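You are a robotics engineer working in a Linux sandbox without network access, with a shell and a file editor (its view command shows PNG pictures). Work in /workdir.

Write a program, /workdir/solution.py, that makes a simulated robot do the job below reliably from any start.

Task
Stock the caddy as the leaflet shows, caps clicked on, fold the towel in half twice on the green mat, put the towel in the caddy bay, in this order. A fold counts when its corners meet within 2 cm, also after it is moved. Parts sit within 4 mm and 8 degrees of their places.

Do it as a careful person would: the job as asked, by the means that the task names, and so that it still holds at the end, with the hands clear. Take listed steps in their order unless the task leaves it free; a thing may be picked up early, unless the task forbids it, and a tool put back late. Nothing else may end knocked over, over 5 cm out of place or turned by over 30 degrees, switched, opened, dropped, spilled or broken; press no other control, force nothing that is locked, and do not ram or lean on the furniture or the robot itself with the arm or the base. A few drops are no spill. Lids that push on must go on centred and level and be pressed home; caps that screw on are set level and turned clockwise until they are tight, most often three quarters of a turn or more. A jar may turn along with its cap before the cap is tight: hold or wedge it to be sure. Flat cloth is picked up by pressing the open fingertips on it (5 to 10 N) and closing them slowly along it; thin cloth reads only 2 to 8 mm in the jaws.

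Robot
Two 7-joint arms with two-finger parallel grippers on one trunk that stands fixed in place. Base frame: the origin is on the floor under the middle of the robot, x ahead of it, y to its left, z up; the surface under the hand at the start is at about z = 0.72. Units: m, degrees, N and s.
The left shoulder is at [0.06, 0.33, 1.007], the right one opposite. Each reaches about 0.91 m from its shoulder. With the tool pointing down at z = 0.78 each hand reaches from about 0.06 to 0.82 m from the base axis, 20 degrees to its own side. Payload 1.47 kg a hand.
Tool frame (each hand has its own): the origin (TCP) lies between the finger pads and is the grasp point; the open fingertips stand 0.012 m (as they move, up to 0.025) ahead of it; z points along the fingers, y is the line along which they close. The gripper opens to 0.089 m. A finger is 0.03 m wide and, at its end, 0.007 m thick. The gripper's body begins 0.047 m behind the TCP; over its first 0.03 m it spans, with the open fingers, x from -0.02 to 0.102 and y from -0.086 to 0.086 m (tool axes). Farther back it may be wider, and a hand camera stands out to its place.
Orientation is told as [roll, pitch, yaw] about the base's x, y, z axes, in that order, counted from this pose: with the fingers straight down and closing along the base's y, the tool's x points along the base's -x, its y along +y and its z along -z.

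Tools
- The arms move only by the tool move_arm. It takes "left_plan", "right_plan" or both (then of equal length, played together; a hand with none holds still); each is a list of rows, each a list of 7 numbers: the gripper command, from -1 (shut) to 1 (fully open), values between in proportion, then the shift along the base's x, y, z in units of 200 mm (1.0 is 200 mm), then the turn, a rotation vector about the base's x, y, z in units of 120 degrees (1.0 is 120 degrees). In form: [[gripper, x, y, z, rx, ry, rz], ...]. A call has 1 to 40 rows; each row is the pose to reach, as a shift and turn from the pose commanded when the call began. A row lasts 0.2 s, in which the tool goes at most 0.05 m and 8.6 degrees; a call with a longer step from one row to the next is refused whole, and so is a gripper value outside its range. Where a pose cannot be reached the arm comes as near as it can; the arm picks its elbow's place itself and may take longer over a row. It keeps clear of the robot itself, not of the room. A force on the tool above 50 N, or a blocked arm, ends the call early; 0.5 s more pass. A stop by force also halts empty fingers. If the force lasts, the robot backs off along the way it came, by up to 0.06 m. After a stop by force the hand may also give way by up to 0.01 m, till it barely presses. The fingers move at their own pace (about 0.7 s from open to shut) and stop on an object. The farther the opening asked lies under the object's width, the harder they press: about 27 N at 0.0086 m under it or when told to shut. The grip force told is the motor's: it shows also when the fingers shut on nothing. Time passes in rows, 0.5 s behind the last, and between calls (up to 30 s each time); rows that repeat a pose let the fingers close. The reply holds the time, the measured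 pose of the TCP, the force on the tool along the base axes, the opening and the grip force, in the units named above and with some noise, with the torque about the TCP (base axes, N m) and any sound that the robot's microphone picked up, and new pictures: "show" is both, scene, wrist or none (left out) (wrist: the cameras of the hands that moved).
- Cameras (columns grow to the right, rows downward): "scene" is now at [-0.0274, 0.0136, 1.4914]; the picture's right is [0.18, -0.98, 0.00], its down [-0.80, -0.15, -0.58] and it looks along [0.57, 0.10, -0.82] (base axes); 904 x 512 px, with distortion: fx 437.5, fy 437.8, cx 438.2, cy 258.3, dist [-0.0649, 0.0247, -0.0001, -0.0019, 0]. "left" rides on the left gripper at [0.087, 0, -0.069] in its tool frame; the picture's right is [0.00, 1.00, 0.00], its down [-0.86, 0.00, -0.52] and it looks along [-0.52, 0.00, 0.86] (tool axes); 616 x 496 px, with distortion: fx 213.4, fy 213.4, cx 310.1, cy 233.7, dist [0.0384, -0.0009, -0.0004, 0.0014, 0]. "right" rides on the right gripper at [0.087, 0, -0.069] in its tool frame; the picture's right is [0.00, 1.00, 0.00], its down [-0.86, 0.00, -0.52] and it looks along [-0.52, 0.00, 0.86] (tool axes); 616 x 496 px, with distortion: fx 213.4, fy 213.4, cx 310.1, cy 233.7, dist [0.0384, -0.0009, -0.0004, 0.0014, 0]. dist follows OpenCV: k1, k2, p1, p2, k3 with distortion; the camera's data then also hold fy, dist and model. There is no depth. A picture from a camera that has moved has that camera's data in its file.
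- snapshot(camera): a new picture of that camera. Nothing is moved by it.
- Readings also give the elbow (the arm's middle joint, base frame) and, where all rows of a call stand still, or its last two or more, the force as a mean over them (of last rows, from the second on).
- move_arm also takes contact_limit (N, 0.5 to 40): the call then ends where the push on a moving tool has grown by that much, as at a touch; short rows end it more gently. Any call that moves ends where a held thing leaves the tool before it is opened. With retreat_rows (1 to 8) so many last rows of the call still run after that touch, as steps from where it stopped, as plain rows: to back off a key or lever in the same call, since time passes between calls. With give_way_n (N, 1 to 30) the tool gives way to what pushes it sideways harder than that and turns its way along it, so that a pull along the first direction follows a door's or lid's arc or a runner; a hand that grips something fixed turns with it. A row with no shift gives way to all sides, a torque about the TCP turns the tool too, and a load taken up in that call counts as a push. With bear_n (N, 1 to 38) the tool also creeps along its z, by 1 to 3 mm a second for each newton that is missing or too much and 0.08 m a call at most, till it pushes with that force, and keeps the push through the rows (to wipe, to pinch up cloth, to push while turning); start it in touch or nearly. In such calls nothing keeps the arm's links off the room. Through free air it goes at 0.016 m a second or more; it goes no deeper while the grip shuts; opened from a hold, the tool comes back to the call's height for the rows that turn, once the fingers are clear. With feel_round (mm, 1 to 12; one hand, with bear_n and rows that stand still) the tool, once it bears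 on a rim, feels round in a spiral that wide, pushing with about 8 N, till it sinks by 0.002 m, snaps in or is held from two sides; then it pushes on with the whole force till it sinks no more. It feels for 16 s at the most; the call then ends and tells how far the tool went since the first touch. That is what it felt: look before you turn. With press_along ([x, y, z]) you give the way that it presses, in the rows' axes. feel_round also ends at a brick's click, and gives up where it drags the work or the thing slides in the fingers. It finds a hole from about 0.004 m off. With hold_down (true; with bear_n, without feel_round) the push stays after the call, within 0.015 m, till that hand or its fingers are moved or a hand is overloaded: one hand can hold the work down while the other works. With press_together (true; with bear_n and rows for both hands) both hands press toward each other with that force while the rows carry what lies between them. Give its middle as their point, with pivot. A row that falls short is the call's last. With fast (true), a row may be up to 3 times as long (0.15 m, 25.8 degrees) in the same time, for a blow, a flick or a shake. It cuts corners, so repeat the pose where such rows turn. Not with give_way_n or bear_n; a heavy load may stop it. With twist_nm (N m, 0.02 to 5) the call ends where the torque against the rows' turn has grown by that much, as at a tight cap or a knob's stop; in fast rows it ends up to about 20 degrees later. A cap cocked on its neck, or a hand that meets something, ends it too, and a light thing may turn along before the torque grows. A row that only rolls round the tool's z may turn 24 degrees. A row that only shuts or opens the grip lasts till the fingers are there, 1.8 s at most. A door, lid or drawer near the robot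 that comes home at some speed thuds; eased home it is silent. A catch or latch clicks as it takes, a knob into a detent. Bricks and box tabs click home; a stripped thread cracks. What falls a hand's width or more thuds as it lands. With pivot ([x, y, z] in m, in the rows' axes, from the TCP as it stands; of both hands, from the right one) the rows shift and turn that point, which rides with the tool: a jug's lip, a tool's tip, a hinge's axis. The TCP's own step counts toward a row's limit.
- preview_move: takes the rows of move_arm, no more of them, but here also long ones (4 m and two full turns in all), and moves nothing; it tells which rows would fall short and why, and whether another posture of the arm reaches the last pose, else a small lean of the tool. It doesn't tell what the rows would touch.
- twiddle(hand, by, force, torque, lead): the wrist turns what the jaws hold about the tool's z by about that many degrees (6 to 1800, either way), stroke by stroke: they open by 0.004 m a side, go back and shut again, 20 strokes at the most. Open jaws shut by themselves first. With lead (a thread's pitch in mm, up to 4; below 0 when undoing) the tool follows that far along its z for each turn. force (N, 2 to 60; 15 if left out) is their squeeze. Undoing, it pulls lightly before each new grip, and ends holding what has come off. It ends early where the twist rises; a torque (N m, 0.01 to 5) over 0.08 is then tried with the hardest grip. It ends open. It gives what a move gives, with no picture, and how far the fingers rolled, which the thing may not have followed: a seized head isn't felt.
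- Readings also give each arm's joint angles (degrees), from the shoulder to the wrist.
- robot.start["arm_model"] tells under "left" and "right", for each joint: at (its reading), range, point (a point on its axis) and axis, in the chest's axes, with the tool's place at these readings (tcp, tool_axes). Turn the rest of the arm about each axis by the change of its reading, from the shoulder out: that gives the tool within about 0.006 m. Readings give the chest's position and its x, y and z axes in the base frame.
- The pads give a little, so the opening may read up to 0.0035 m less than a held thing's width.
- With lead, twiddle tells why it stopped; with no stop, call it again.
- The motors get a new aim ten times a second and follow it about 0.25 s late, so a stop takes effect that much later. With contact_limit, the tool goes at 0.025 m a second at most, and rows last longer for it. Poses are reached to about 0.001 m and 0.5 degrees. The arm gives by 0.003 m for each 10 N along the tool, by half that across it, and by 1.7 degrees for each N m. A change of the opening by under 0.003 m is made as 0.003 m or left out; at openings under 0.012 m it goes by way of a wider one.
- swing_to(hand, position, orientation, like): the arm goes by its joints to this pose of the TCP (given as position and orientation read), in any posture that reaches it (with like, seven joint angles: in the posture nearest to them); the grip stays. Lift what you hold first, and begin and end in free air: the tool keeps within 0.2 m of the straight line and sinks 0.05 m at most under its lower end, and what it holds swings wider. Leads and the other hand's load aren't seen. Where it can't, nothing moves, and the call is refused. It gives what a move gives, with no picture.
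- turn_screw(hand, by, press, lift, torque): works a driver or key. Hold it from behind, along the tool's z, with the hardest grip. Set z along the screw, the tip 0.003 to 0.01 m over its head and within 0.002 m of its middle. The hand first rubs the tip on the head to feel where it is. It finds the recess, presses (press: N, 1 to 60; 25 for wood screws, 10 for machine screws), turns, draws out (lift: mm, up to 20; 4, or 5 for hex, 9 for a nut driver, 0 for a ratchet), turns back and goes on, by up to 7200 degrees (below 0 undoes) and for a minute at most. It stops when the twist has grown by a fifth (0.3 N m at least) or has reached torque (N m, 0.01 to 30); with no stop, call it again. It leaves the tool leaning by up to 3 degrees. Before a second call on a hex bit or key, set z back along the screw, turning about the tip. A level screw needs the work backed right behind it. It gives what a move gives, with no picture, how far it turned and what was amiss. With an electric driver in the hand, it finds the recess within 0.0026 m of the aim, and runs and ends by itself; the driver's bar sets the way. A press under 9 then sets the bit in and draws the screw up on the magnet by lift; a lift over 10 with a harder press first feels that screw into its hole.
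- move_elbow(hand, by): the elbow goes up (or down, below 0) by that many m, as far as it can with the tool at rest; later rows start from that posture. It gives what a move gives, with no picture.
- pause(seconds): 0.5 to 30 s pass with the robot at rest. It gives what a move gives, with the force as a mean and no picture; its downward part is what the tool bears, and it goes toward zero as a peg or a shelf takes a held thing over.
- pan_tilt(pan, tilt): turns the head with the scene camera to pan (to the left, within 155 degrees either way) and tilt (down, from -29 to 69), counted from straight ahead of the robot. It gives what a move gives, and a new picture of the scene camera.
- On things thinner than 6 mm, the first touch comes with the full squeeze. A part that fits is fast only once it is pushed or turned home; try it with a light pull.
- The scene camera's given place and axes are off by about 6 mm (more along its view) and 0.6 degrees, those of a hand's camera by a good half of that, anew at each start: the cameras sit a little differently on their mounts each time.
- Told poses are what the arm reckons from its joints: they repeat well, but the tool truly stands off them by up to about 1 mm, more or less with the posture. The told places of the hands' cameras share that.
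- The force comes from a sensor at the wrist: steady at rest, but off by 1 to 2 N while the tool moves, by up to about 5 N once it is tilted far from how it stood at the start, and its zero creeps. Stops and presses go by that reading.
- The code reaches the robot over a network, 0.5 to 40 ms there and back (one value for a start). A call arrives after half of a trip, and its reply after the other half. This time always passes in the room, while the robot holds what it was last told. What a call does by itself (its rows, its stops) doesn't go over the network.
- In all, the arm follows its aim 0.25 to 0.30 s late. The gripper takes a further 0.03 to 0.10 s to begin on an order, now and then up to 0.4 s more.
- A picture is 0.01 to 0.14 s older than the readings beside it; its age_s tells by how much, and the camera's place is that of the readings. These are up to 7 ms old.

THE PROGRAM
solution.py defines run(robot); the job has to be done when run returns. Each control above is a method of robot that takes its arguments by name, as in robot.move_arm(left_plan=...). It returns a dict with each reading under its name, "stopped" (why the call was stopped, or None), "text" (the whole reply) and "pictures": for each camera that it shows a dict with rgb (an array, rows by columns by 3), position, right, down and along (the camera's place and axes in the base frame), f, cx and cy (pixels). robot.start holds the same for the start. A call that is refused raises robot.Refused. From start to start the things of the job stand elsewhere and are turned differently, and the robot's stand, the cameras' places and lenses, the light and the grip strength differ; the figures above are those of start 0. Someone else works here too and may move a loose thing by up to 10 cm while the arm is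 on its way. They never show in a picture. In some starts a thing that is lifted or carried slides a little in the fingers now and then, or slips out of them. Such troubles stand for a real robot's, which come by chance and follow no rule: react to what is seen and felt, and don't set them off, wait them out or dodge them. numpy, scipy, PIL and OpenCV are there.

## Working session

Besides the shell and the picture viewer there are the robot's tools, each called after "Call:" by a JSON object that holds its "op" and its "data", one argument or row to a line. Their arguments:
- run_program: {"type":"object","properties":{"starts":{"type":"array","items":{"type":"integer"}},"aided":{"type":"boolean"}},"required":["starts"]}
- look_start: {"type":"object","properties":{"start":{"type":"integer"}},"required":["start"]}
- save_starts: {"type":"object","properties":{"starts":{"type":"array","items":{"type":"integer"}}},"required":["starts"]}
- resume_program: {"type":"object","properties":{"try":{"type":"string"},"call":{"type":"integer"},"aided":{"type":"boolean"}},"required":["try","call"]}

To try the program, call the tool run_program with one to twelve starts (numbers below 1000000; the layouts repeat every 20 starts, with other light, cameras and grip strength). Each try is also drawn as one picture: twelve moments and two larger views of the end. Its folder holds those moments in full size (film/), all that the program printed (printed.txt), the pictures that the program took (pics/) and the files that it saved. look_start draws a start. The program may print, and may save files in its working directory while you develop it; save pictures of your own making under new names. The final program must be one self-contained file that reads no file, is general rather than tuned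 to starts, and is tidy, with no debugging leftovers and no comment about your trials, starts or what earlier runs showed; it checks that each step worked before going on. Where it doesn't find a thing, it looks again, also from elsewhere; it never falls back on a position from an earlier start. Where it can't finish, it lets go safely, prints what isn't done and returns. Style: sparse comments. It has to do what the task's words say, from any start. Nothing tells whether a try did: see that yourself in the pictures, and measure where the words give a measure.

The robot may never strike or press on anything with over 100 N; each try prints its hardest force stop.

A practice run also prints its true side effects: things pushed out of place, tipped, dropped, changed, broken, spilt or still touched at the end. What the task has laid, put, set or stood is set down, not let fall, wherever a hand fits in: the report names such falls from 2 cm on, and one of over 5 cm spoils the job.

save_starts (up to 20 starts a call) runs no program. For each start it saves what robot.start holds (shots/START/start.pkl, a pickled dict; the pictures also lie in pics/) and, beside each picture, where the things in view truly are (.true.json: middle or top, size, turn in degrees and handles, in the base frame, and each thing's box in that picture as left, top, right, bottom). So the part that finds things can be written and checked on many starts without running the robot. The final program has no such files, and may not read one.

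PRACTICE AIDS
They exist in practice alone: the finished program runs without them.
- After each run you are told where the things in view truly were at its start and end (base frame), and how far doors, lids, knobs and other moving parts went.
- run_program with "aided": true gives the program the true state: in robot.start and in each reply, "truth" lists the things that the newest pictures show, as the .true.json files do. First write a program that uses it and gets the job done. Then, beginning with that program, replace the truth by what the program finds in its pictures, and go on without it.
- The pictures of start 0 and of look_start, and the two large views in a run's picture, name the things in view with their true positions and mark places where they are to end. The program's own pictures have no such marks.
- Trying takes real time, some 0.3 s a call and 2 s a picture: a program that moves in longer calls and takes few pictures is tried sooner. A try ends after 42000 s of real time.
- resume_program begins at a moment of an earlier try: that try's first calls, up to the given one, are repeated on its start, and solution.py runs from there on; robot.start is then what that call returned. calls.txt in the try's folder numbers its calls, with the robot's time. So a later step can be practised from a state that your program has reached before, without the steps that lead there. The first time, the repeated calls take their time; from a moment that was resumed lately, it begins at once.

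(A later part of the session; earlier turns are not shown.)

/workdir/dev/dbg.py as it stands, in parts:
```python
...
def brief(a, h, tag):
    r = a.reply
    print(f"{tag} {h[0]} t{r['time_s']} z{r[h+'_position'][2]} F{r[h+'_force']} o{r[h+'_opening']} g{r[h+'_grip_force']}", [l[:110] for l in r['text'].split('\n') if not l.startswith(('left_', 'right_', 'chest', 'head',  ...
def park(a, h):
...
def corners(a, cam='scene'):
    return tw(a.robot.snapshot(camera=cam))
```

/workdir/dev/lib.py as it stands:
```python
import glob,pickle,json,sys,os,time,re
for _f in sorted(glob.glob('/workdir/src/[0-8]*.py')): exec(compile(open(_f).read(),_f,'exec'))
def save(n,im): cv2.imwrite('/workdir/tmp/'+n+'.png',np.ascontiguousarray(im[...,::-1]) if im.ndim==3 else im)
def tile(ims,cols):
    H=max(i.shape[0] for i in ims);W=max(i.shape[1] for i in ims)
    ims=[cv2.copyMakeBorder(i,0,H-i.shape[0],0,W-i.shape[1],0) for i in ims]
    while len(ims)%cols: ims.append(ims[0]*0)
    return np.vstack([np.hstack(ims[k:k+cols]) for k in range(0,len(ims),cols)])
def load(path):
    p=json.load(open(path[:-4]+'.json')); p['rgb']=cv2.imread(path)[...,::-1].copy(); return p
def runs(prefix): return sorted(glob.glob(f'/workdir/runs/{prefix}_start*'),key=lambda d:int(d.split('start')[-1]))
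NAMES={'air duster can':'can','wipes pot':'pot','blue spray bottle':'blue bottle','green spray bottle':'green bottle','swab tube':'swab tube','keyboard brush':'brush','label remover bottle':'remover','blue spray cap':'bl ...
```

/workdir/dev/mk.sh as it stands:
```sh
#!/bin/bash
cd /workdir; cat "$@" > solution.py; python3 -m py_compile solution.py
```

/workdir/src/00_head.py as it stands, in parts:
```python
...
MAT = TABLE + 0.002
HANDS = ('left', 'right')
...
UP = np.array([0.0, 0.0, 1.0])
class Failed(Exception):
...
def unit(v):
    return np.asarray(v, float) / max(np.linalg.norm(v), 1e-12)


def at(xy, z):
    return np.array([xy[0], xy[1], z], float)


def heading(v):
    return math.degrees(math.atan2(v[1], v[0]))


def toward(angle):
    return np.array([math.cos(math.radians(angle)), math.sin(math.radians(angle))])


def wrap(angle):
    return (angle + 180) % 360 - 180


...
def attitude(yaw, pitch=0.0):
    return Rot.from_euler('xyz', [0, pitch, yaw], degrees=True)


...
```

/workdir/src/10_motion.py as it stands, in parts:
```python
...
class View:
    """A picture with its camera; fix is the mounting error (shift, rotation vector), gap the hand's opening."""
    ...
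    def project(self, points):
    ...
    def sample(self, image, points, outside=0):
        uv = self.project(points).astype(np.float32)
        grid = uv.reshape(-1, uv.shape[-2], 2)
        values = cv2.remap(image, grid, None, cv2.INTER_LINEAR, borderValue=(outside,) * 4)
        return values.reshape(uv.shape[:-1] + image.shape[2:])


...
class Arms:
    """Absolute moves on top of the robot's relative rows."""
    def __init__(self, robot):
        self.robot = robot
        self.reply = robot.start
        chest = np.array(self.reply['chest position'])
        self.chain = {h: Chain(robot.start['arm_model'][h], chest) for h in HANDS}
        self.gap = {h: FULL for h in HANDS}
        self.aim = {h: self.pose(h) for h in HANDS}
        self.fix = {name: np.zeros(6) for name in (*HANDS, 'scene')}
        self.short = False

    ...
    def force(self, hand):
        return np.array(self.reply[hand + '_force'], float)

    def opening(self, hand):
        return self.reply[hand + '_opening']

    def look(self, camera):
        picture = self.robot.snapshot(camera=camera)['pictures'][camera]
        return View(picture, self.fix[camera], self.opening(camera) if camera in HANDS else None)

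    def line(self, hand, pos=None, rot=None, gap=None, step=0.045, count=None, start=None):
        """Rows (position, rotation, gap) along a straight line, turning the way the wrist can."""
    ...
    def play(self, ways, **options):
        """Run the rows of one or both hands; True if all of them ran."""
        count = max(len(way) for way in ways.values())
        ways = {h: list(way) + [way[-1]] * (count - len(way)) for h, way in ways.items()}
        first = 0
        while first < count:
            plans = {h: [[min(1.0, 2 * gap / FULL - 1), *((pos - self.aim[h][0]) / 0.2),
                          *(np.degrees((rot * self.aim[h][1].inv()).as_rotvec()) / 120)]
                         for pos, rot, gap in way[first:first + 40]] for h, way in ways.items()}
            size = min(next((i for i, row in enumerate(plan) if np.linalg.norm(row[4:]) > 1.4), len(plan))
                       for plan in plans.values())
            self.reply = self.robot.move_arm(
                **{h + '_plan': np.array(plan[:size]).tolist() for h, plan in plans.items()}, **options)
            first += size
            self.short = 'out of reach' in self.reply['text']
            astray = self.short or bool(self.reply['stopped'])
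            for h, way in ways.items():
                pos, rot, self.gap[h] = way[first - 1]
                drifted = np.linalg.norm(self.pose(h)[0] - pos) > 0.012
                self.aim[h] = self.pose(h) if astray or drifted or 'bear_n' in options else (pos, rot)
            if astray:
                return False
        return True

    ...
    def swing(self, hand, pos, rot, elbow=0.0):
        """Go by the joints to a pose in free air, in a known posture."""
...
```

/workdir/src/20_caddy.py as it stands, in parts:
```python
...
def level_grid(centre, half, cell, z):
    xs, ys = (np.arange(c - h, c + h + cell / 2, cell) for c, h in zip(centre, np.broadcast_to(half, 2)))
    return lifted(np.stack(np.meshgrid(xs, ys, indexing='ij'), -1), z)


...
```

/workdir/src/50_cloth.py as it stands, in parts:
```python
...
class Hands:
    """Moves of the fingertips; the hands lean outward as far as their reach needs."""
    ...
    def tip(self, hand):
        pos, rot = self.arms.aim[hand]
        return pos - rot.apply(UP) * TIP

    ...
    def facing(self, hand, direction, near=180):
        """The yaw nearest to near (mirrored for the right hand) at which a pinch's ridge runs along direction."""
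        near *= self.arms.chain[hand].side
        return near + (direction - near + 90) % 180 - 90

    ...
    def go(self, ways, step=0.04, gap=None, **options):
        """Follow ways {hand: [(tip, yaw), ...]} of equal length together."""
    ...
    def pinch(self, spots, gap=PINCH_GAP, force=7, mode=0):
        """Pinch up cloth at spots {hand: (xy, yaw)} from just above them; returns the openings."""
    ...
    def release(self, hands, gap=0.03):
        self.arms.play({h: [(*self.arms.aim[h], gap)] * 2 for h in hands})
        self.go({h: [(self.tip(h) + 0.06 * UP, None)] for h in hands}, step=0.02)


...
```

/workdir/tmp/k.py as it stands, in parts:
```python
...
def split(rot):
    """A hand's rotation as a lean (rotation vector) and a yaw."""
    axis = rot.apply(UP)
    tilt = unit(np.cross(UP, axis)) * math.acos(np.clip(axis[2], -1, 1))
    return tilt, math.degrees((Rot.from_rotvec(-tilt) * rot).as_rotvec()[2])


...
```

Call:
{"op": "run_program", "data": {
  "starts": [2,4,12,8],
  "aided": true
}}

```text
start 2: the program ran to its end; ended at 61 s after 32 calls; force stops 0; side effects: kit towel is still touched; picture: runs/010_start2/film.png
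truly, at the start (base frame, m): cleaning caddy middle [0.645, -0.17, 0.738], turned -88.0 degrees; air duster can middle [0.42, 0.004, 0.8], turned -12.0 degrees; wipes pot middle [0.436, -0.22, 0.761], turned 5.0 degrees; blue spray bottle middle [0.393, -0.152, 0.772], turned -2.0 degrees; green spray bottle middle [0.479, -0.127, 0.772], turned -2.0 degrees; swab tube middle [0.351, -0.301, 0.759], turned 92.0 degrees; keyboard brush middle [0.384, -0.356, 0.76], turned -135.0 degrees; label remover bottle middle [0.39, -0.065, 0.757], turned 38.0 degrees; blue spray cap middle [0.34, -0.101, 0.733], turned 177.0 degrees; green spray cap middle [0.37, -0.242, 0.733], turned -146.0 degrees; red spray cap middle [0.327, -0.353, 0.733], turned -12.0 degrees; teal pot lid middle [0.472, -0.326, 0.728], turned -70.0 degrees; towel middle [0.505, 0.295, 0.74], its own corners [[0.535, 0.346, 0.723], [0.598, 0.261, 0.76], [0.581, 0.204, 0.723], [0.371, 0.29, 0.723]], 30% lying open; green mat top [0.56, 0.25, 0.722], turned -90.0 degrees; caddy bay top [0.643, -0.1, 0.725], turned -88.0 degrees
truly, at the end (base frame, m): cleaning caddy middle [0.645, -0.17, 0.738], turned -88.0 degrees; air duster can middle [0.42, 0.004, 0.8], turned -12.0 degrees; wipes pot middle [0.436, -0.22, 0.761], turned 5.0 degrees; blue spray bottle middle [0.393, -0.152, 0.772], turned -2.0 degrees; green spray bottle middle [0.479, -0.127, 0.772], turned -2.0 degrees; swab tube middle [0.351, -0.301, 0.759], turned 92.0 degrees; label remover bottle middle [0.39, -0.065, 0.757], turned 38.0 degrees; blue spray cap middle [0.34, -0.101, 0.733], turned 177.0 degrees; green spray cap middle [0.37, -0.242, 0.733], turned -146.0 degrees; towel middle [0.56, 0.274, 0.738], its own corners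 [[0.406, 0.267, 0.727], [0.525, 0.099, 0.746], [0.488, 0.294, 0.75], [0.593, 0.351, 0.74]], 40% lying open; green mat top [0.56, 0.25, 0.722], turned -90.0 degrees; caddy bay top [0.643, -0.1, 0.725], turned -88.0 degrees; leaflet middle [0.968, -0.036, 0.853], turned -87.0 degrees
mode 1
   towel [[0.535, 0.346, 0.723], [0.598, 0.261, 0.76], [0.581, 0.204, 0.723], [0.371, 0.29, 0.723]] open 0.3 top 0.776 sides [0.173 0.112 0.07  0.227]
 half l t13.6 z0.7487 F[-1.1, -4.0, 8.5] o0.0128 g2.3 
 shut l t19.5 z0.7485 F[0.1, -1.4, 5.2] o0.0033 g5.7 
 up l t20.5 z0.7766 F[-0.1, 0.0, 0.2] o0.0029 g4.3 
   towel [[0.45, 0.12, 0.868], [0.506, 0.084, 0.799], [0.466, 0.089, 0.962], [0.384, 0.098, 1.139]] open 0.15 top 1.164 sides [0.28  0.096 0.168 0.195]
length 0.34299999999999986
   towel [[0.502, 0.271, 0.723], [0.516, 0.152, 0.727], [0.561, 0.301, 0.739], [0.499, 0.354, 0.885]] open 0.22 top 0.908 sides [0.182 0.12  0.156 0.167]
 half r t39.5 z0.7497 F[3.6, 0.3, 6.9] o0.0136 g2.9 
 shut r t45.5 z0.7497 F[1.3, 1.0, 6.6] o0.0029 g2.7 
 up r t46.9 z0.7736 F[-0.2, 0.2, -0.1] o0.002 g24.1 
span 0.2773965249535306
taut l t56.2 z1.0203 F[0.3, -5.9, -0.1] o0.0035 g6.2 ['stopped in row 3 (left hand): the force on the tool changed by as much as was asked; the commanded pose now li']
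taut r t56.2 z1.0183 F[-0.2, 6.6, 0.2] o0.002 g23.5 ['stopped in row 3 (left hand): the force on the tool changed by as much as was asked; the commanded pose now li']
   towel [[0.452, 0.27, 0.771], [0.413, 0.141, 0.922], [0.451, 0.3, 0.868], [0.441, 0.345, 0.993]] open 0.1 top 1.022 sides [0.235 0.202 0.172 0.133]
laid t 60.6 [0.5907, 0.1247, 0.7771] [-0.7, -0.1, 90.3] F[-0.4, 4.1, 0.7] o0.002 g23.6 q[44, 60, -7, 57, 6, 63, 128]  
   towel [[0.406, 0.267, 0.727], [0.527, 0.097, 0.748], [0.488, 0.294, 0.75], [0.593, 0.351, 0.74]] open 0.4 top 0.775 sides [0.205 0.21  0.201 0.12 ]

start 4: the program ran to its end; ended at 75 s after 37 calls; force stops 0; side effects: kit towel is still touched; picture: runs/010_start4/film.png
truly, at the start (base frame, m): cleaning caddy middle [0.712, -0.107, 0.738], turned -90.0 degrees; air duster can middle [0.504, 0.025, 0.8], turned -10.0 degrees; wipes pot middle [0.51, -0.196, 0.761], turned 1.0 degrees; blue spray bottle middle [0.426, -0.161, 0.772], turned 122.0 degrees; green spray bottle middle [0.491, -0.116, 0.772], turned -172.0 degrees; swab tube middle [0.429, 0.027, 0.759], turned 146.0 degrees; keyboard brush middle [0.558, -0.055, 0.76], turned -102.0 degrees; label remover bottle middle [0.433, -0.075, 0.757], turned -59.0 degrees; blue spray cap middle [0.378, 0.045, 0.733], turned -86.0 degrees; green spray cap middle [0.376, -0.075, 0.733], turned 171.0 degrees; red spray cap middle [0.404, -0.221, 0.733], turned 87.0 degrees; teal pot lid middle [0.417, -0.298, 0.728], turned -109.0 degrees; towel middle [0.621, 0.333, 0.74], its own corners [[0.655, 0.371, 0.723], [0.702, 0.286, 0.728], [0.678, 0.247, 0.726], [0.483, 0.344, 0.723]], 30% lying open; green mat top [0.61, 0.3, 0.722], turned -90.0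 degrees; caddy bay top [0.712, -0.037, 0.725], turned -90.0 degrees
truly, at the end (base frame, m): cleaning caddy middle [0.712, -0.107, 0.738], turned -90.0 degrees; air duster can middle [0.504, 0.025, 0.8], turned -10.0 degrees; blue spray bottle middle [0.426, -0.161, 0.772], turned 122.0 degrees; green spray bottle middle [0.491, -0.116, 0.772], turned -172.0 degrees; swab tube middle [0.429, 0.027, 0.759], turned 146.0 degrees; keyboard brush middle [0.558, -0.055, 0.76], turned -102.0 degrees; label remover bottle middle [0.433, -0.075, 0.757], turned -59.0 degrees; blue spray cap middle [0.378, 0.045, 0.733], turned -86.0 degrees; green spray cap middle [0.376, -0.075, 0.733], turned 171.0 degrees; red spray cap middle [0.404, -0.221, 0.733], turned 87.0 degrees; towel middle [0.588, 0.287, 0.735], its own corners [[0.473, 0.253, 0.723], [0.573, 0.156, 0.725], [0.496, 0.327, 0.725], [0.591, 0.43, 0.734]], 50% lying open; green mat top [0.61, 0.3, 0.722], turned -90.0 degrees; leaflet middle [1.02, -0.045, 0.853], turned -104.0 degrees
mode 1
   towel [[0.655, 0.371, 0.723], [0.702, 0.286, 0.728], [0.678, 0.247, 0.726], [0.483, 0.344, 0.723]] open 0.3 top 0.777 sides [0.174 0.097 0.046 0.218]
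 half l t14.2 z0.7485 F[-0.2, -4.0, 7.2] o0.013 g2.7 
 shut l t20.2 z0.7477 F[-0.5, -1.9, 5.6] o0.0025 g5.9 
 up l t21.2 z0.7752 F[0.2, 0.0, -0.1] o0.0025 g5.6 
   towel [[0.439, 0.133, 0.826], [0.529, 0.153, 0.759], [0.424, 0.167, 0.934], [0.416, 0.161, 1.092]] open 0.14 top 1.145 sides [0.268 0.114 0.205 0.158]
length 0.3829999999999999
   towel [[0.53, 0.318, 0.739], [0.543, 0.205, 0.723], [0.575, 0.451, 0.723], [0.546, 0.419, 0.87]] open 0.21 top 0.928 sides [0.166 0.115 0.248 0.153]
 half r t40.5 z0.7508 F[-0.8, -0.7, 6.5] o0.0122 g0.7 
 shut r t46.4 z0.7509 F[0.8, 0.6, 5.1] o0.0007 g0.8 
 up r t47.4 z0.7755 F[-0.1, 0.1, -0.3] o0.0007 g0.2 
 half r t57.3 z0.751 F[-1.7, 0.6, 7.1] o0.013 g0.0 
 shut r t59.0 z0.7512 F[-1.6, 0.2, 5.8] o0.0022 g28.1 
 up r t60.0 z0.7757 F[-0.2, 0.1, 0.0] o0.0022 g27.7 
span 0.32385399015238936
taut l t70.0 z1.0206 F[-0.1, -2.8, -0.4] o0.0025 g6.9 ['stopped in row 6 (left hand): the force on the tool changed by as much as was asked; the commanded pose now li']
taut r t70.0 z1.0187 F[-0.4, 2.9, -0.2] o0.0022 g28.3 ['stopped in row 6 (left hand): the force on the tool changed by as much as was asked; the commanded pose now li']
   towel [[0.5, 0.253, 0.758], [0.451, 0.177, 0.943], [0.466, 0.325, 0.852], [0.46, 0.425, 0.963]] open 0.15 top 1.021 sides [0.271 0.206 0.174 0.15 ]
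laid t 74.6 [0.6357, 0.1478, 0.776] [-10.0, -7.8, 90.6] F[-0.4, 1.6, 0.0] o0.0022 g28.7 q[46, 62, -11, 57, 12, 49, 125]  
   towel [[0.473, 0.253, 0.723], [0.573, 0.156, 0.725], [0.496, 0.327, 0.725], [0.591, 0.43, 0.734]] open 0.5 top 0.773 sides [0.213 0.139 0.188 0.14 ]

start 12: the program ran to its end; ended at 61 s after 31 calls; force stops 0; side effects: kit towel is still touched; picture: runs/010_start12/film.png
truly, at the start (base frame, m): cleaning caddy middle [0.65, -0.2, 0.738], turned -85.0 degrees; air duster can middle [0.464, -0.005, 0.8], turned -154.0 degrees; wipes pot middle [0.425, -0.223, 0.761], turned -12.0 degrees; blue spray bottle middle [0.443, -0.156, 0.772], turned -9.0 degrees; green spray bottle middle [0.48, -0.083, 0.772], turned -9.0 degrees; swab tube middle [0.375, -0.118, 0.759], turned -109.0 degrees; keyboard brush middle [0.33, -0.292, 0.76], turned 82.0 degrees; label remover bottle middle [0.333, 0.013, 0.757], turned -9.0 degrees; blue spray cap middle [0.346, -0.228, 0.733], turned -134.0 degrees; green spray cap middle [0.454, -0.383, 0.733], turned -100.0 degrees; red spray cap middle [0.364, -0.357, 0.733], turned 141.0 degrees; teal pot lid middle [0.44, -0.325, 0.728], turned -91.0 degrees; towel middle [0.57, 0.203, 0.74], its own corners [[0.581, 0.252, 0.723], [0.667, 0.16, 0.742], [0.664, 0.137, 0.735], [0.424, 0.193, 0.723]], 31% lying open; green mat top [0.56, 0.25, 0.722], turned -90.0 degrees; caddy bay top [0.644, -0.13, 0.725], turned -85.0 degrees
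truly, at the end (base frame, m): cleaning caddy middle [0.65, -0.2, 0.738], turned -85.0 degrees; air duster can middle [0.464, -0.005, 0.8], turned -154.0 degrees; wipes pot middle [0.425, -0.223, 0.761], turned -12.0 degrees; blue spray bottle middle [0.443, -0.156, 0.772], turned -9.0 degrees; green spray bottle middle [0.48, -0.083, 0.772], turned -9.0 degrees; swab tube middle [0.375, -0.118, 0.759], turned -109.0 degrees; keyboard brush middle [0.33, -0.292, 0.76], turned 82.0 degrees; label remover bottle middle [0.333, 0.013, 0.757], turned -9.0 degrees; blue spray cap middle [0.346, -0.228, 0.733], turned -134.0 degrees; red spray cap middle [0.364, -0.357, 0.733], turned 141.0 degrees; towel middle [0.574, 0.261, 0.739], its own corners [[0.442, 0.212, 0.723], [0.594, 0.116, 0.75], [0.524, 0.218, 0.724], [0.583, 0.389, 0.756]], 33% lying open; green mat top [0.56, 0.25, 0.722], turned -90.0 degrees; caddy bay top [0.644, -0.13, 0.725], turned -85.0 degrees; leaflet middle [0.968, -0.092, 0.853], turned -102.0 degrees
mode 0
   towel [[0.581, 0.252, 0.723], [0.667, 0.16, 0.742], [0.664, 0.137, 0.735], [0.424, 0.193, 0.723]] open 0.31 top 0.777 sides [0.168 0.127 0.024 0.247]
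 half l t14.6 z0.7484 F[-0.6, -0.2, 7.8] o0.0124 g4.3 
 shut l t20.5 z0.7491 F[0.2, 0.0, 2.2] o0.0023 g11.0 
 up l t21.5 z0.7784 F[0.0, -0.1, -0.2] o0.0023 g11.0 
   towel [[0.443, 0.101, 0.855], [0.447, 0.162, 0.754], [0.433, 0.087, 0.888], [0.39, 0.112, 1.145]] open 0.16 top 1.151 sides [0.295 0.118 0.154 0.262]
length 0.3879999999999999
   towel [[0.505, 0.291, 0.75], [0.484, 0.177, 0.723], [0.519, 0.313, 0.753], [0.51, 0.365, 0.933]] open 0.27 top 0.94 sides [0.197 0.119 0.144 0.188]
 half r t39.5 z0.7491 F[4.9, -1.6, 7.3] o0.0124 g2.9 
 shut r t45.4 z0.7488 F[0.4, -0.1, 2.4] o0.0027 g8.4 
 up r t46.4 z0.7772 F[0.0, 0.1, -0.4] o0.0027 g8.2 
span 0.34629640318347626
taut l t56.0 z1.024 F[0.0, -2.1, -0.1] o0.0027 g11.3 ['stopped in row 9 (right hand): the force on the tool changed by as much as was asked; the commanded pose now l']
taut r t56.0 z1.0237 F[0.1, 2.4, 0.1] o0.0027 g8.8 ['stopped in row 9 (right hand): the force on the tool changed by as much as was asked; the commanded pose now l']
   towel [[0.433, 0.208, 0.841], [0.442, 0.117, 0.996], [0.42, 0.218, 0.924], [0.433, 0.389, 1.003]] open 0.18 top 1.012 sides [0.243 0.18  0.126 0.189]
laid t 61.1 [0.5901, 0.0911, 0.7766] [-0.1, 0.1, 90.1] F[0.3, 1.4, 0.1] o0.0027 g8.5 q[43, 54, -7, 67, 6, 59, 125]  
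   towel [[0.442, 0.212, 0.723], [0.594, 0.116, 0.75], [0.524, 0.218, 0.724], [0.583, 0.389, 0.756]] open 0.33 top 0.764 sides [0.229 0.182 0.126 0.184]

start 8: the program ran to its end; ended at 62 s after 31 calls; force stops 0; side effects: kit towel is still touched; picture: runs/010_start8/film.png
truly, at the start (base frame, m): cleaning caddy middle [0.638, -0.165, 0.738], turned -88.0 degrees; air duster can middle [0.377, 0.002, 0.8], turned 124.0 degrees; wipes pot middle [0.443, -0.32, 0.761], turned -26.0 degrees; blue spray bottle middle [0.433, -0.203, 0.772], turned 13.0 degrees; green spray bottle middle [0.388, -0.142, 0.772], turned -102.0 degrees; swab tube middle [0.328, -0.196, 0.759], turned 0.0 degrees; keyboard brush middle [0.343, -0.383, 0.76], turned -32.0 degrees; label remover bottle middle [0.464, -0.116, 0.757], turned -108.0 degrees; blue spray cap middle [0.468, -0.065, 0.733], turned -107.0 degrees; green spray cap middle [0.326, -0.141, 0.733], turned -110.0 degrees; red spray cap middle [0.469, 0.011, 0.733], turned -165.0 degrees; teal pot lid middle [0.35, -0.312, 0.728], turned -27.0 degrees; towel middle [0.502, 0.231, 0.74], its own corners [[0.535, 0.274, 0.723], [0.56, 0.139, 0.723], [0.549, 0.127, 0.723], [0.354, 0.28, 0.723]], 31% lying open; green mat top [0.56, 0.25, 0.722], turned -90.0 degrees; caddy bay top [0.635, -0.095, 0.725], turned -88.0 degrees
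truly, at the end (base frame, m): cleaning caddy middle [0.638, -0.165, 0.738], turned -88.0 degrees; air duster can middle [0.377, 0.002, 0.8], turned 124.0 degrees; wipes pot middle [0.443, -0.32, 0.761], turned -26.0 degrees; blue spray bottle middle [0.433, -0.203, 0.772], turned 13.0 degrees; green spray bottle middle [0.388, -0.142, 0.772], turned -102.0 degrees; swab tube middle [0.328, -0.196, 0.759], turned 0.0 degrees; keyboard brush middle [0.343, -0.383, 0.76], turned -32.0 degrees; label remover bottle middle [0.464, -0.116, 0.757], turned -108.0 degrees; blue spray cap middle [0.468, -0.065, 0.733], turned -107.0 degrees; green spray cap middle [0.326, -0.141, 0.733], turned -110.0 degrees; red spray cap middle [0.469, 0.011, 0.733], turned -165.0 degrees; teal pot lid middle [0.35, -0.312, 0.728], turned -27.0 degrees; towel middle [0.509, 0.451, 0.713], its own corners [[0.383, 0.483, 0.68], [0.48, 0.284, 0.726], [0.467, 0.48, 0.634], [0.57, 0.429, 0.769]], 23% lying open; green mat top [0.56, 0.25, 0.722], turned -90.0 degrees; caddy bay top [0.635, -0.095, 0.725], turned -88.0 degrees; leaflet middle [0.913, -0.072, 0.853], turned -101.0 degrees
mode 1
   towel [[0.535, 0.274, 0.723], [0.56, 0.139, 0.723], [0.549, 0.127, 0.723], [0.354, 0.28, 0.723]] open 0.31 top 0.779 sides [0.181 0.137 0.016 0.248]
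 half l t14.2 z0.7492 F[-0.8, 1.6, 9.7] o0.0136 g2.3 
 shut l t20.2 z0.7492 F[-0.5, 0.3, 4.4] o0.0044 g3.0 
 up l t21.7 z0.7774 F[-0.2, 0.3, -0.1] o0.0027 g27.8 
   towel [[0.462, 0.083, 0.86], [0.495, 0.075, 0.753], [0.42, 0.15, 0.918], [0.4, 0.127, 1.157]] open 0.14 top 1.157 sides [0.307 0.112 0.196 0.241]
length 0.3889999999999999
   towel [[0.526, 0.274, 0.736], [0.514, 0.135, 0.723], [0.561, 0.381, 0.723], [0.518, 0.381, 0.945]] open 0.26 top 0.945 sides [0.235 0.14  0.25  0.226]
 half r t40.2 z0.7486 F[3.4, -0.2, 7.1] o0.0133 g1.6 
 shut r t46.1 z0.7483 F[1.6, 0.3, 6.2] o0.002 g10.0 
 up r t47.0 z0.7722 F[0.3, 0.0, 0.0] o0.002 g9.8 
span 0.4
taut l t56.6 z1.0251 F[-0.2, 0.1, -0.3] o0.0027 g28.0 
taut r t56.6 z1.025 F[0.2, 0.1, 0.0] o0.0 g0.0 
   towel [[0.366, 0.452, 0.724], [0.488, 0.274, 0.723], [0.434, 0.471, 0.771], [0.42, 0.429, 1.017]] open 0.18 top 1.017 sides [0.299 0.216 0.21  0.25 ]
laid t 61.7 [0.5892, 0.064, 0.7789] [-0.2, 0.0, 142.5] F[0.2, -0.1, -0.3] o0.0 g0.0 q[39, 50, -3, 75, 3, 55, 72]  
   towel [[0.384, 0.486, 0.68], [0.48, 0.284, 0.726], [0.467, 0.48, 0.634], [0.57, 0.429, 0.769]] open 0.23 top 0.769 sides [0.214 0.228 0.217 0.177]
```

```bash
cd /workdir; cat > dev/sheet.py <<'E'
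#!/usr/bin/env python3
# usage: sheet.py runprefix cols scale regex [slice]   -> tmp/a.png ; all matching runs, one block of rows each
import sys,glob,re,os,cv2,numpy as np
pre,cols,sc,pat=sys.argv[1],int(sys.argv[2]),float(sys.argv[3]),sys.argv[4]
ims=[]
for d in sorted(glob.glob(f'/workdir/runs/{pre}*')):
    fs=[f for f in sorted(glob.glob(d+'/pics/*.png'))+sorted(glob.glob(d+'/*.png')) if re.search(pat,os.path.basename(f))]
    if len(sys.argv)>5: fs=eval('fs['+sys.argv[5]+']')
    for f in fs:
        im=cv2.imread(f); n=os.path.basename(f)[:-4]
        if n.endswith('scene') and im.shape[1]==904: im=cv2.resize(im[20:392,140:602],(616,496))
        im=cv2.resize(im,None,fx=sc,fy=sc,interpolation=cv2.INTER_AREA if sc<1 else cv2.INTER_CUBIC)
        cv2.putText(im,d.split('start')[-1]+':'+n,(4,14),0,0.45,(0,0,255),1); ims.append(im)
    while len(ims)%cols: ims.append(ims[0]*0)
H=max(i.shape[0] for i in ims);W=max(i.shape[1] for i in ims)
ims=[cv2.copyMakeBorder(i,0,H-i.shape[0],0,W-i.shape[1],0) for i in ims]
cv2.imwrite('/workdir/tmp/a.png',np.vstack([np.hstack(ims[k:k+cols]) for k in range(0,len(ims),cols)]))
print(len(ims))
E
python3 dev/sheet.py 010 6 0.42 '0[1-9][0-9]_' -7:-1
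```

```text
24
```

View /workdir/tmp/a.png

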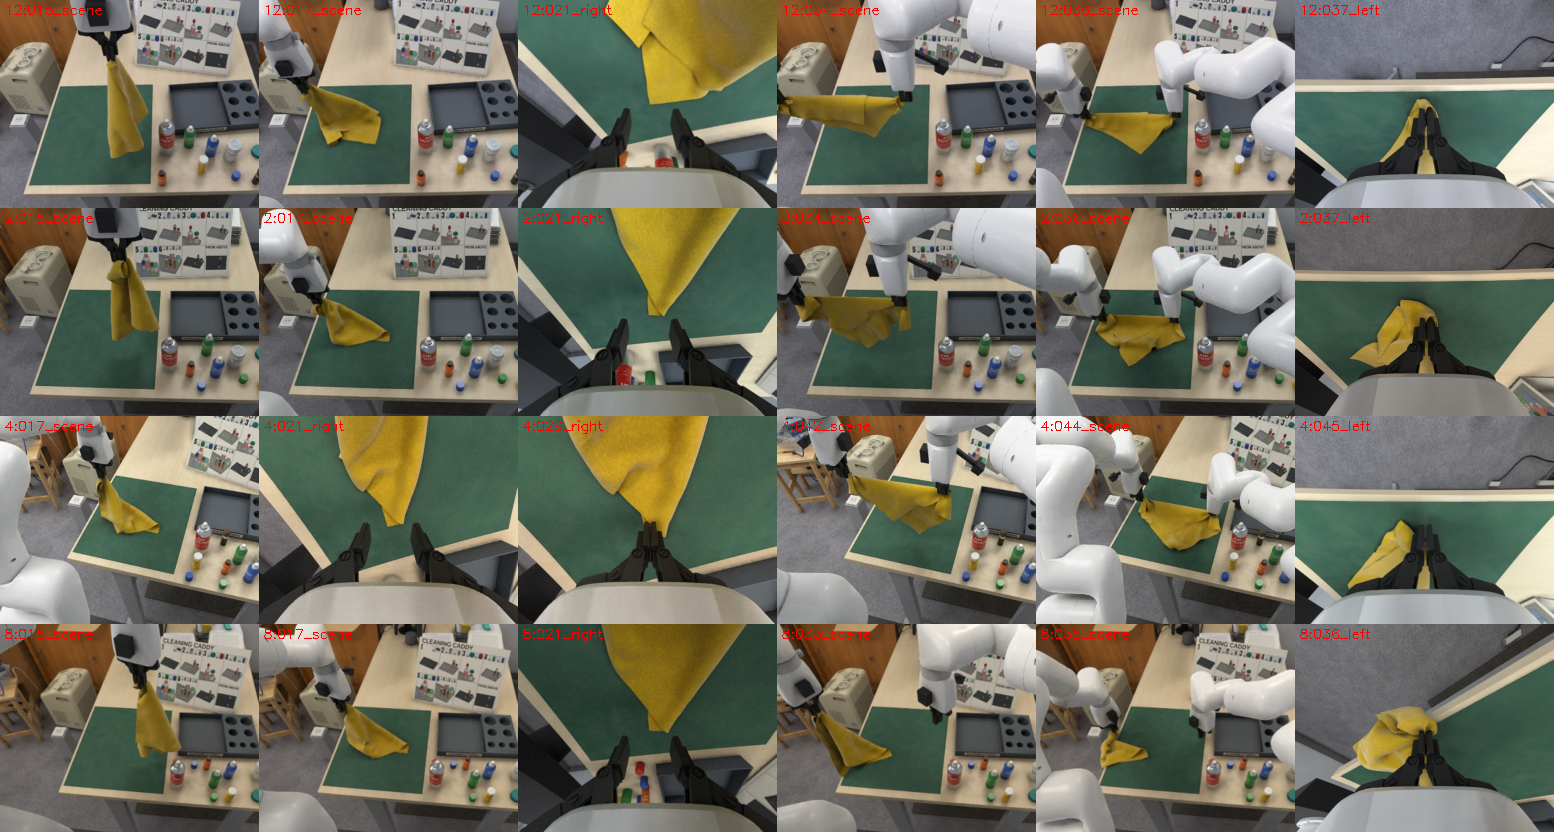

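```bash
cd /workdir/dev; python3 - <<'E'
from lib import *
C={2:[[0.502, 0.271, 0.723], [0.516, 0.152, 0.727], [0.561, 0.301, 0.739]],4:[[0.53, 0.318, 0.739], [0.543, 0.205, 0.723], [0.575, 0.451, 0.723]],12:[[0.505, 0.291, 0.75], [0.484, 0.177, 0.723], [0.519, 0.313, 0.753]],8:[[0.526, 0.274, 0.736], [0.514, 0.135, 0.723], [0.561, 0.381, 0.723]]}
ims=[]
for s,c in C.items():
    p=load(f'/workdir/runs/010_start{s}/pics/021_right.png'); v=View(p); im=p['rgb'].copy()
    for q in v.project(np.array(c)): cv2.circle(im,(int(q[0]),int(q[1])),3,(255,0,0),-1)
    ims.append(im[0:330,140:480])
for s in (2,4,12):
    p=load(sorted(glob.glob(f'/workdir/runs/010_start{s}/pics/*scene.png'))[-1]); v=View(p)
    ims.append(v.sample(p['rgb'],level_grid((0.55,0.27),0.2,0.0012,0.73)[::-1,::-1]))
save('a',tile(ims,4))
E
```

```text
(no output)
```

View /workdir/tmp/a.png

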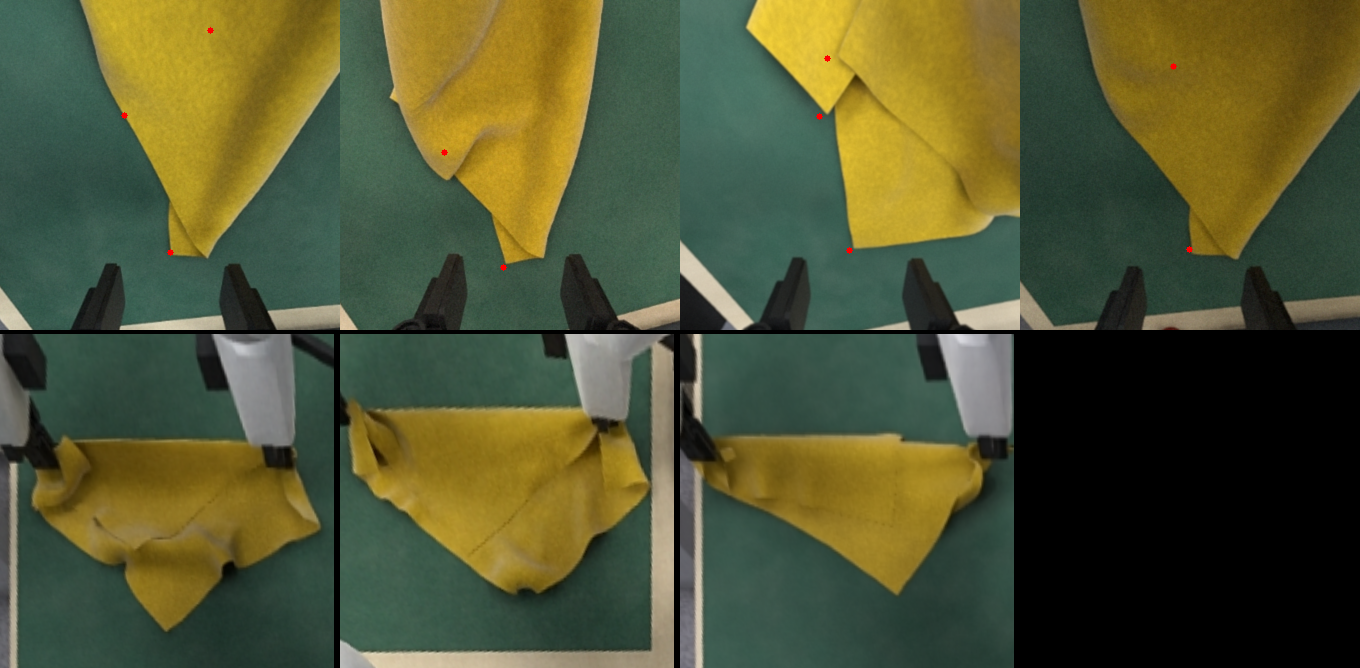

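```bash
cd /workdir; python3 - <<'E'
import pickle
s=pickle.load(open('shots/2/start.pkl','rb'))
open('dev/dbg.py','a').write('MODEL = '+repr(s['arm_model'])+'''
LOG = []
def log(*args):
    with open('log.txt', 'a') as f: print(*args, file=f)
def resumed(robot):
    robot.start.setdefault('arm_model', MODEL)
    a = Arms(robot)
    for h in HANDS:
        a.gap[h] = 0 if a.opening(h) < 0.012 else a.opening(h)
    return a
''')
E
sed -i 's/^    print(tag, .t., r/    log(tag, "t", r/; s/^        print(.   towel./        log("   towel"/; s/^    print(f"{tag} {h\[0\]}/    log(f"{tag} {h[0]}/' dev/dbg.py; grep -n "print" dev/dbg.py | cut -c1-80
cat > dev/e8.py <<'E'

def grab(H, h, p, inward, inset, gap, mode=0):
    a = H.arms
    xy = p[:2] + unit(inward[:2]) * inset
    yaw = H.facing(h, heading(inward))
    H.go({h: [(at(H.tip(h), 0.85), None), (at(xy, 0.85), yaw), (at(xy, 0.78), yaw)]}, gap=gap)
    a.look(h)
    o = H.pinch({h: (xy, yaw)}, mode=mode, gap=gap)
    a.look(h)
    return o[h] > 0.0012

def stretch(H, x, y, z, s0, s1):
    a = H.arms
    H.go({'left': [([x, y + s0 / 2, z], 270)], 'right': [([x, y - s0 / 2, z], -270)]})
    H.go({'left': [([x, y + s1 / 2, z], None)], 'right': [([x, y - s1 / 2, z], None)]}, step=0.005, contact_limit=3)
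    s = np.linalg.norm(H.tip('left') - H.tip('right'))
    log('span', s); brief(a, 'left', 'taut'); brief(a, 'right', 'taut')
    H.go({'left': [([x, y + s / 2 - 0.004, z], None)], 'right': [([x, y - s / 2 + 0.004, z], None)]})

def run(robot):
    a = resumed(robot); H = Hands(a)
    mat = np.array([0.56, 0.25])
    H.release(['right'])
    c = corners(a)
    if not grab(H, 'right', c[0], np.array([1.0, 0.15, 0]), 0.022, 0.058):
        c = corners(a)
        grab(H, 'right', c[0], np.array([1.0, 0.15, 0]), 0.035, 0.075)
    x, y = 0.60, 0.26
    H.go({'left': [([0.55, y + 0.10, 0.9], None), ([x, y + 0.10, 1.06], None)], 'right': [([0.5, y - 0.08, 0.9], None), ([x, y - 0.10, 1.06], None)]})
    stretch(H, x, y, 1.06, 0.24, 0.32)
    corners(a)
    H.go({h: [(at(H.tip(h) + [dx, 0, 0], MAT + z), None) for dx, z in ((0.08, 0.29), (0.06, 0.25), (0.0, 0.21), (-0.08, 0.14), (-0.17, 0.05), (-0.21, 0.012))] for h in HANDS}, step=0.03)
    corners(a)
    H.release(HANDS)
    a.look('left'); a.look('right')
    H.go({h: [(at(H.tip(h) + [-0.03, 0.08 * a.chain[h].side, 0], 1.0), None)] for h in HANDS})
    corners(a)
E
dev/mk.sh src/00_head.py src/10_motion.py src/50_cloth.py dev/dbg.py dev/e8.py
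```

```text
26:    with open('log.txt', 'a') as f: print(*args, file=f)
```

Call:
{"op": "resume_program", "data": {
  "try": "010_start12",
  "call": 28,
  "aided": true
}}

```text
start 12: the program ran to its end; ended at 99 s after 24 calls; force stops 0; side effects: none; picture: runs/011_start12/film.png
truly, at the start (base frame, m): cleaning caddy middle [0.65, -0.2, 0.738], turned -85.0 degrees; air duster can middle [0.464, -0.005, 0.8], turned -154.0 degrees; wipes pot middle [0.425, -0.223, 0.761], turned -12.0 degrees; blue spray bottle middle [0.443, -0.156, 0.772], turned -9.0 degrees; green spray bottle middle [0.48, -0.083, 0.772], turned -9.0 degrees; swab tube middle [0.375, -0.118, 0.759], turned -109.0 degrees; keyboard brush middle [0.33, -0.292, 0.76], turned 82.0 degrees; label remover bottle middle [0.333, 0.013, 0.757], turned -9.0 degrees; blue spray cap middle [0.346, -0.228, 0.733], turned -134.0 degrees; green spray cap middle [0.454, -0.383, 0.733], turned -100.0 degrees; red spray cap middle [0.364, -0.357, 0.733], turned 141.0 degrees; teal pot lid middle [0.44, -0.325, 0.728], turned -91.0 degrees; towel middle [0.57, 0.203, 0.74], its own corners [[0.581, 0.252, 0.723], [0.667, 0.16, 0.742], [0.664, 0.137, 0.735], [0.424, 0.193, 0.723]], 31% lying open; green mat top [0.56, 0.25, 0.722], turned -90.0 degrees; caddy bay top [0.644, -0.13, 0.725], turned -85.0 degrees
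truly, at the end (base frame, m): cleaning caddy middle [0.65, -0.2, 0.738], turned -85.0 degrees; air duster can middle [0.464, -0.005, 0.8], turned -154.0 degrees; wipes pot middle [0.425, -0.223, 0.761], turned -12.0 degrees; blue spray bottle middle [0.443, -0.156, 0.772], turned -9.0 degrees; green spray bottle middle [0.48, -0.083, 0.772], turned -9.0 degrees; swab tube middle [0.375, -0.118, 0.759], turned -109.0 degrees; keyboard brush middle [0.33, -0.292, 0.76], turned 82.0 degrees; label remover bottle middle [0.333, 0.013, 0.757], turned -9.0 degrees; blue spray cap middle [0.346, -0.228, 0.733], turned -134.0 degrees; green spray cap middle [0.454, -0.383, 0.733], turned -100.0 degrees; red spray cap middle [0.364, -0.357, 0.733], turned 141.0 degrees; teal pot lid middle [0.44, -0.325, 0.728], turned -91.0 degrees; towel middle [0.506, 0.237, 0.727], its own corners [[0.371, 0.152, 0.744], [0.609, 0.099, 0.723], [0.658, 0.348, 0.735], [0.377, 0.345, 0.744]], 77% lying open; green mat top [0.56, 0.25, 0.722], turned -90.0 degrees; caddy bay top [0.644, -0.13, 0.725], turned -85.0 degrees
```

```bash
cd /workdir; cat runs/011*/log.txt; python3 dev/sheet.py 011 4 0.55 '0[0-9][0-9]_'
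```

```text
   towel [[0.447, 0.216, 0.723], [0.58, 0.09, 0.741], [0.524, 0.23, 0.724], [0.585, 0.389, 0.752]] open 0.37 top 0.761 sides [0.223 0.184 0.152 0.173]
 half r t73.0 z0.749 F[-0.6, 4.5, 7.6] o0.012 g1.9 
 shut r t79.0 z0.7489 F[0.1, 2.1, 2.3] o0.0032 g3.0 
 up r t81.3 z0.7775 F[0.5, 1.2, -0.1] o0.0023 g27.7 
span 0.25948454319036846
taut l t88.4 z1.0844 F[-0.6, 0.2, -0.5] o0.0023 g10.1 ['stopped in row 4 (right hand): the force on the tool changed by as much as was asked; the commanded pose now l']
taut r t88.4 z1.0814 F[-0.3, 0.1, 0.2] o0.0023 g27.6 ['stopped in row 4 (right hand): the force on the tool changed by as much as was asked; the commanded pose now l']
   towel [[0.594, 0.145, 1.087], [0.53, 0.084, 0.828], [0.638, 0.388, 0.794], [0.596, 0.347, 1.075]] open 0.15 top 1.087 sides [0.202 0.274 0.324 0.287]
   towel [[0.391, 0.15, 0.758], [0.609, 0.099, 0.723], [0.655, 0.339, 0.737], [0.385, 0.347, 0.746]] open 0.75 top 0.758 sides [0.197 0.227 0.245 0.27 ]
   towel [[0.371, 0.152, 0.744], [0.609, 0.099, 0.723], [0.658, 0.348, 0.735], [0.377, 0.345, 0.744]] open 0.77 top 0.748 sides [0.193 0.245 0.254 0.281]
8
```

View /workdir/tmp/a.png

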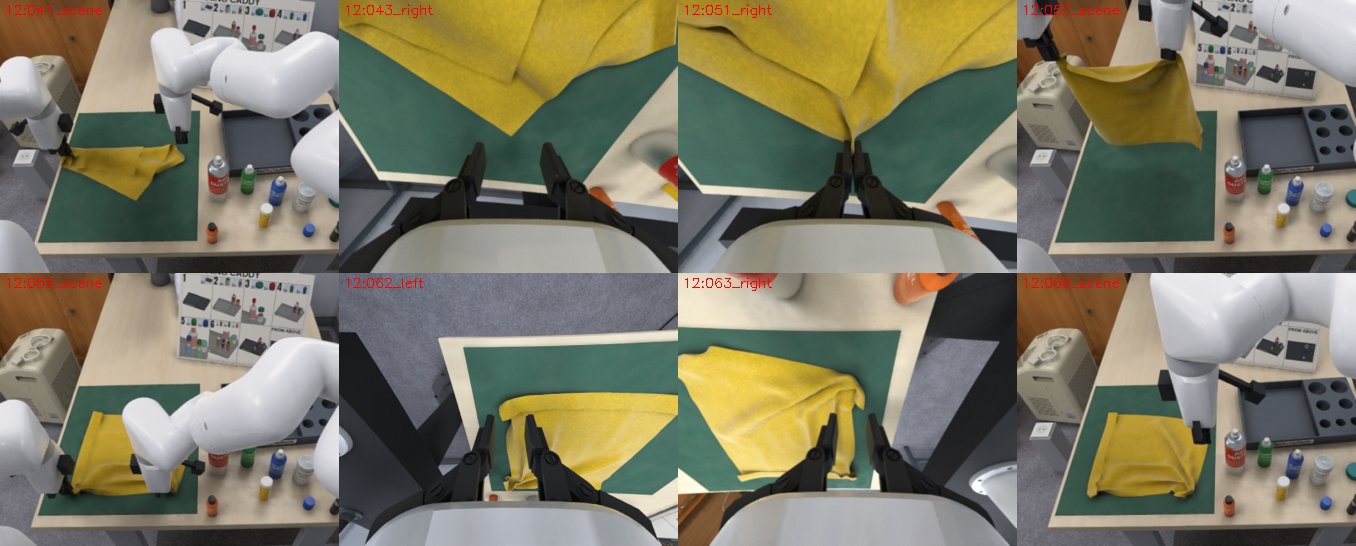

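```bash
cd /workdir
python3 - <<'E'
s=open('/workdir/src/10_motion.py').read()
old=s[s.index("                drifted = "):s.index("            if astray:")]
new='''                free = np.linalg.norm(self.force(h)) < 2
                drifted = np.linalg.norm(self.pose(h)[0] - pos) > (0.002 if free else 0.012)
                self.aim[h] = self.pose(h) if astray or drifted or 'bear_n' in options else (pos, rot)
'''
s=s.replace(old,new)
open('/workdir/src/10_motion.py','w').write(s)
E
cat > src/50_cloth.py <<'E'


# ---------------------------------------------------------------- handling cloth

TIP = 0.025
FINGER = 0.015


def gentle(poses):
    return all(np.linalg.norm(b[0] - a[0]) < 0.048 and (b[1] * a[1].inv()).magnitude() < math.radians(8.2)
               for a, b in zip(poses, poses[1:]))


class Hands:
    """Moves of the fingertips. A stance is (tip, nose, pitch): the compass direction of the hand's camera side,
    and how far the fingers point that way. The hands lean further where their reach needs it."""

    def __init__(self, arms):
        self.arms = arms
        self.bearing = {}

    def tip(self, hand):
        pos, rot = self.arms.aim[hand]
        return pos - rot.apply(UP) * TIP

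    def pose(self, hand, tip, nose, pitch):
        rot = attitude(nose + 180, pitch)
        home, axis = self.arms.chain[hand].shoulder - tip, rot.apply(UP)
        far = np.linalg.norm(home)
        least, most = np.arccos(np.clip((far ** 2 + 0.27 ** 2 - np.array([0.3, 0.695]) ** 2) / (2 * far * 0.27), -1, 0.97))
        angle = math.acos(axis @ home / far)
        rot = Rot.from_rotvec(unit(np.cross(home, axis)) * (np.clip(angle, least, most) - angle)) * rot
        return tip + rot.apply(UP) * TIP, rot

    def enter(self, hand, tip, nose, pitch=0):
        self.bearing[hand] = (nose, pitch)
        return self.arms.swing(hand, *self.pose(hand, np.array(tip, float), nose, pitch))

    def go(self, ways, step=0.04, gap=None, **options):
        """Follow ways {hand: [stance, ...]} of equal length together; a stance may be cut short."""
        arms = self.arms
        rows = {h: [(*arms.aim[h], None)] for h in ways}
        last = {h: (self.tip(h), *self.bearing[h]) for h in ways}
        for goals in zip(*ways.values()):
            goals = {h: (np.array(goal[0], float), *goal[1:], *last[h][len(goal):]) for h, goal in zip(ways, goals)}
            least = max(math.ceil(np.linalg.norm(goals[h][0] - last[h][0]) / step - 1e-6) for h in ways) or 1
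            for count in range(least, least + 60):
                legs = {h: [self.pose(h, *(a + (b - a) * t for a, b in zip(last[h], goals[h])))
                            for t in np.arange(1, count + 1) / count] for h in ways}
                if all(gentle(legs[h]) and gentle([self.pose(h, *last[h]), legs[h][0]]) for h in ways):
                    break
            for h in ways:
                if not gentle([rows[h][-1], legs[h][0]]):
                    legs[h] = arms.line(h, *legs[h][0], start=rows[h][-1]) + legs[h][1:]
                rows[h] += [(*leg[:2], arms.gap[h] if gap is None else gap) for leg in legs[h]]
            last = goals
        self.bearing.update({h: last[h][1:] for h in ways})
        return arms.play({h: rows[h][1:] for h in ways}, **options)

    def over(self, point, nose, pitch, height):
        """The stance that has the fingers' rear corners at a height over a point of the mat."""
        c, s = toward(pitch)
        return at(point + FINGER * c * toward(nose), MAT + height + FINGER * abs(s)), nose, pitch

    def pinch(self, spots, gap, force=6):
        """Pinch up cloth at spots {hand: (point, nose, pitch)}; returns the openings."""
        arms = self.arms
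        self.go({h: [self.over(*spot, 0.04), self.over(*spot, 0.004)] for h, spot in spots.items()}, gap=gap, step=0.02)
        press = {'bear_n': force, 'press_along': [0, 0, -1]}
        arms.play({h: [(*arms.aim[h], gap)] * 4 for h in spots}, **press)
        for h in spots: brief(arms, h, ' bear')
        arms.play({h: [(*arms.aim[h], g) for g in np.linspace(gap, 0.014, 5)[1:]] for h in spots}, **press)
        for h in spots: brief(arms, h, ' half')
        arms.play({h: [(arms.aim[h][0] + 0.005 * UP, arms.aim[h][1], g) for g in (0.014, 0.014, 0)] for h in spots})
        for h in spots: brief(arms, h, ' shut')
        self.go({h: [(self.tip(h) + 0.03 * UP,)] for h in spots}, step=0.015)
        for h in spots: brief(arms, h, ' up')
        return {h: arms.opening(h) for h in spots}

    def release(self, hands, gap=0.03):
        self.arms.play({h: [(*self.arms.aim[h], gap)] for h in hands})
        self.go({h: [(self.tip(h) + self.arms.aim[h][1].apply(UP) * 0.05,)] for h in hands}, step=0.02)
E
cat >> dev/dbg.py <<'E'
def hands_resumed(a):
    H = Hands(a)
    for h in HANDS:
        r = a.aim[h][1]; t, yaw = split(r); nose = wrap(yaw + 180)
        H.bearing[h] = (nose, round(math.degrees(math.asin(-r.apply(UP)[:2] @ toward(nose)))))
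    return H
E
cat > dev/e8.py <<'E'

def grab(H, spots, gap):
    a = H.arms
    H.go({h: [(at(H.tip(h), max(0.83, H.tip(h)[2])),), H.over(*s, 0.09), H.over(*s, 0.05)] for h, s in spots.items()}, gap=gap)
    for h in spots: a.look(h)
    o = H.pinch(spots, gap)
    for h in spots: a.look(h)
    corners(a, list(spots)[0]); log('tips', [H.tip(h).round(3) for h in spots])
    if min(o.values()) < 0.0012: raise Failed('pinch')

def stretch(H, s1):
    a = H.arms
    l, r = H.tip('left'), H.tip('right'); m = (l + r) / 2; d = unit(l - r); s = np.linalg.norm(l - r)
    while s < s1:
        s += 0.01
        H.go({'left': [(m + d * s / 2,)], 'right': [(m - d * s / 2,)]})
        pull = (a.force('right') - a.force('left')) @ d / 2
        log('span', round(s, 3), round(pull, 1))
        if pull > 1: break

def run(robot):
    a = resumed(robot); H = hands_resumed(a)
    H.release(['right'])
    c = corners(a)
    grab(H, {'right': (c[0][:2] + 0.02 * toward(10), 10, 25)}, 0.06)
    x, y = 0.42, 0.26
    H.go({'left': [([0.55, y + 0.10, 0.9],), ([x, y + 0.125, 1.06], 30, 0)], 'right': [([0.5, y - 0.08, 0.9],), ([x, y - 0.125, 1.06], 45, 0)]})
    stretch(H, 0.32)
    corners(a)
    H.go({h: [(at(H.tip(h) + [dx, 0, 0], MAT + z),) for dx, z in ((-0.07, 0.29), (-0.05, 0.25), (0.02, 0.21), (0.10, 0.14), (0.19, 0.05), (0.23, 0.02))] for h in HANDS}, step=0.03)
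    H.release(HANDS)
    H.go({h: [(at(H.tip(h) + [-0.0, 0.1 * a.chain[h].side, 0], 0.95),)] for h in HANDS})
    corners(a)
E
dev/mk.sh src/00_head.py src/10_motion.py src/50_cloth.py dev/dbg.py dev/e8.py
```

```text
(no output)
```

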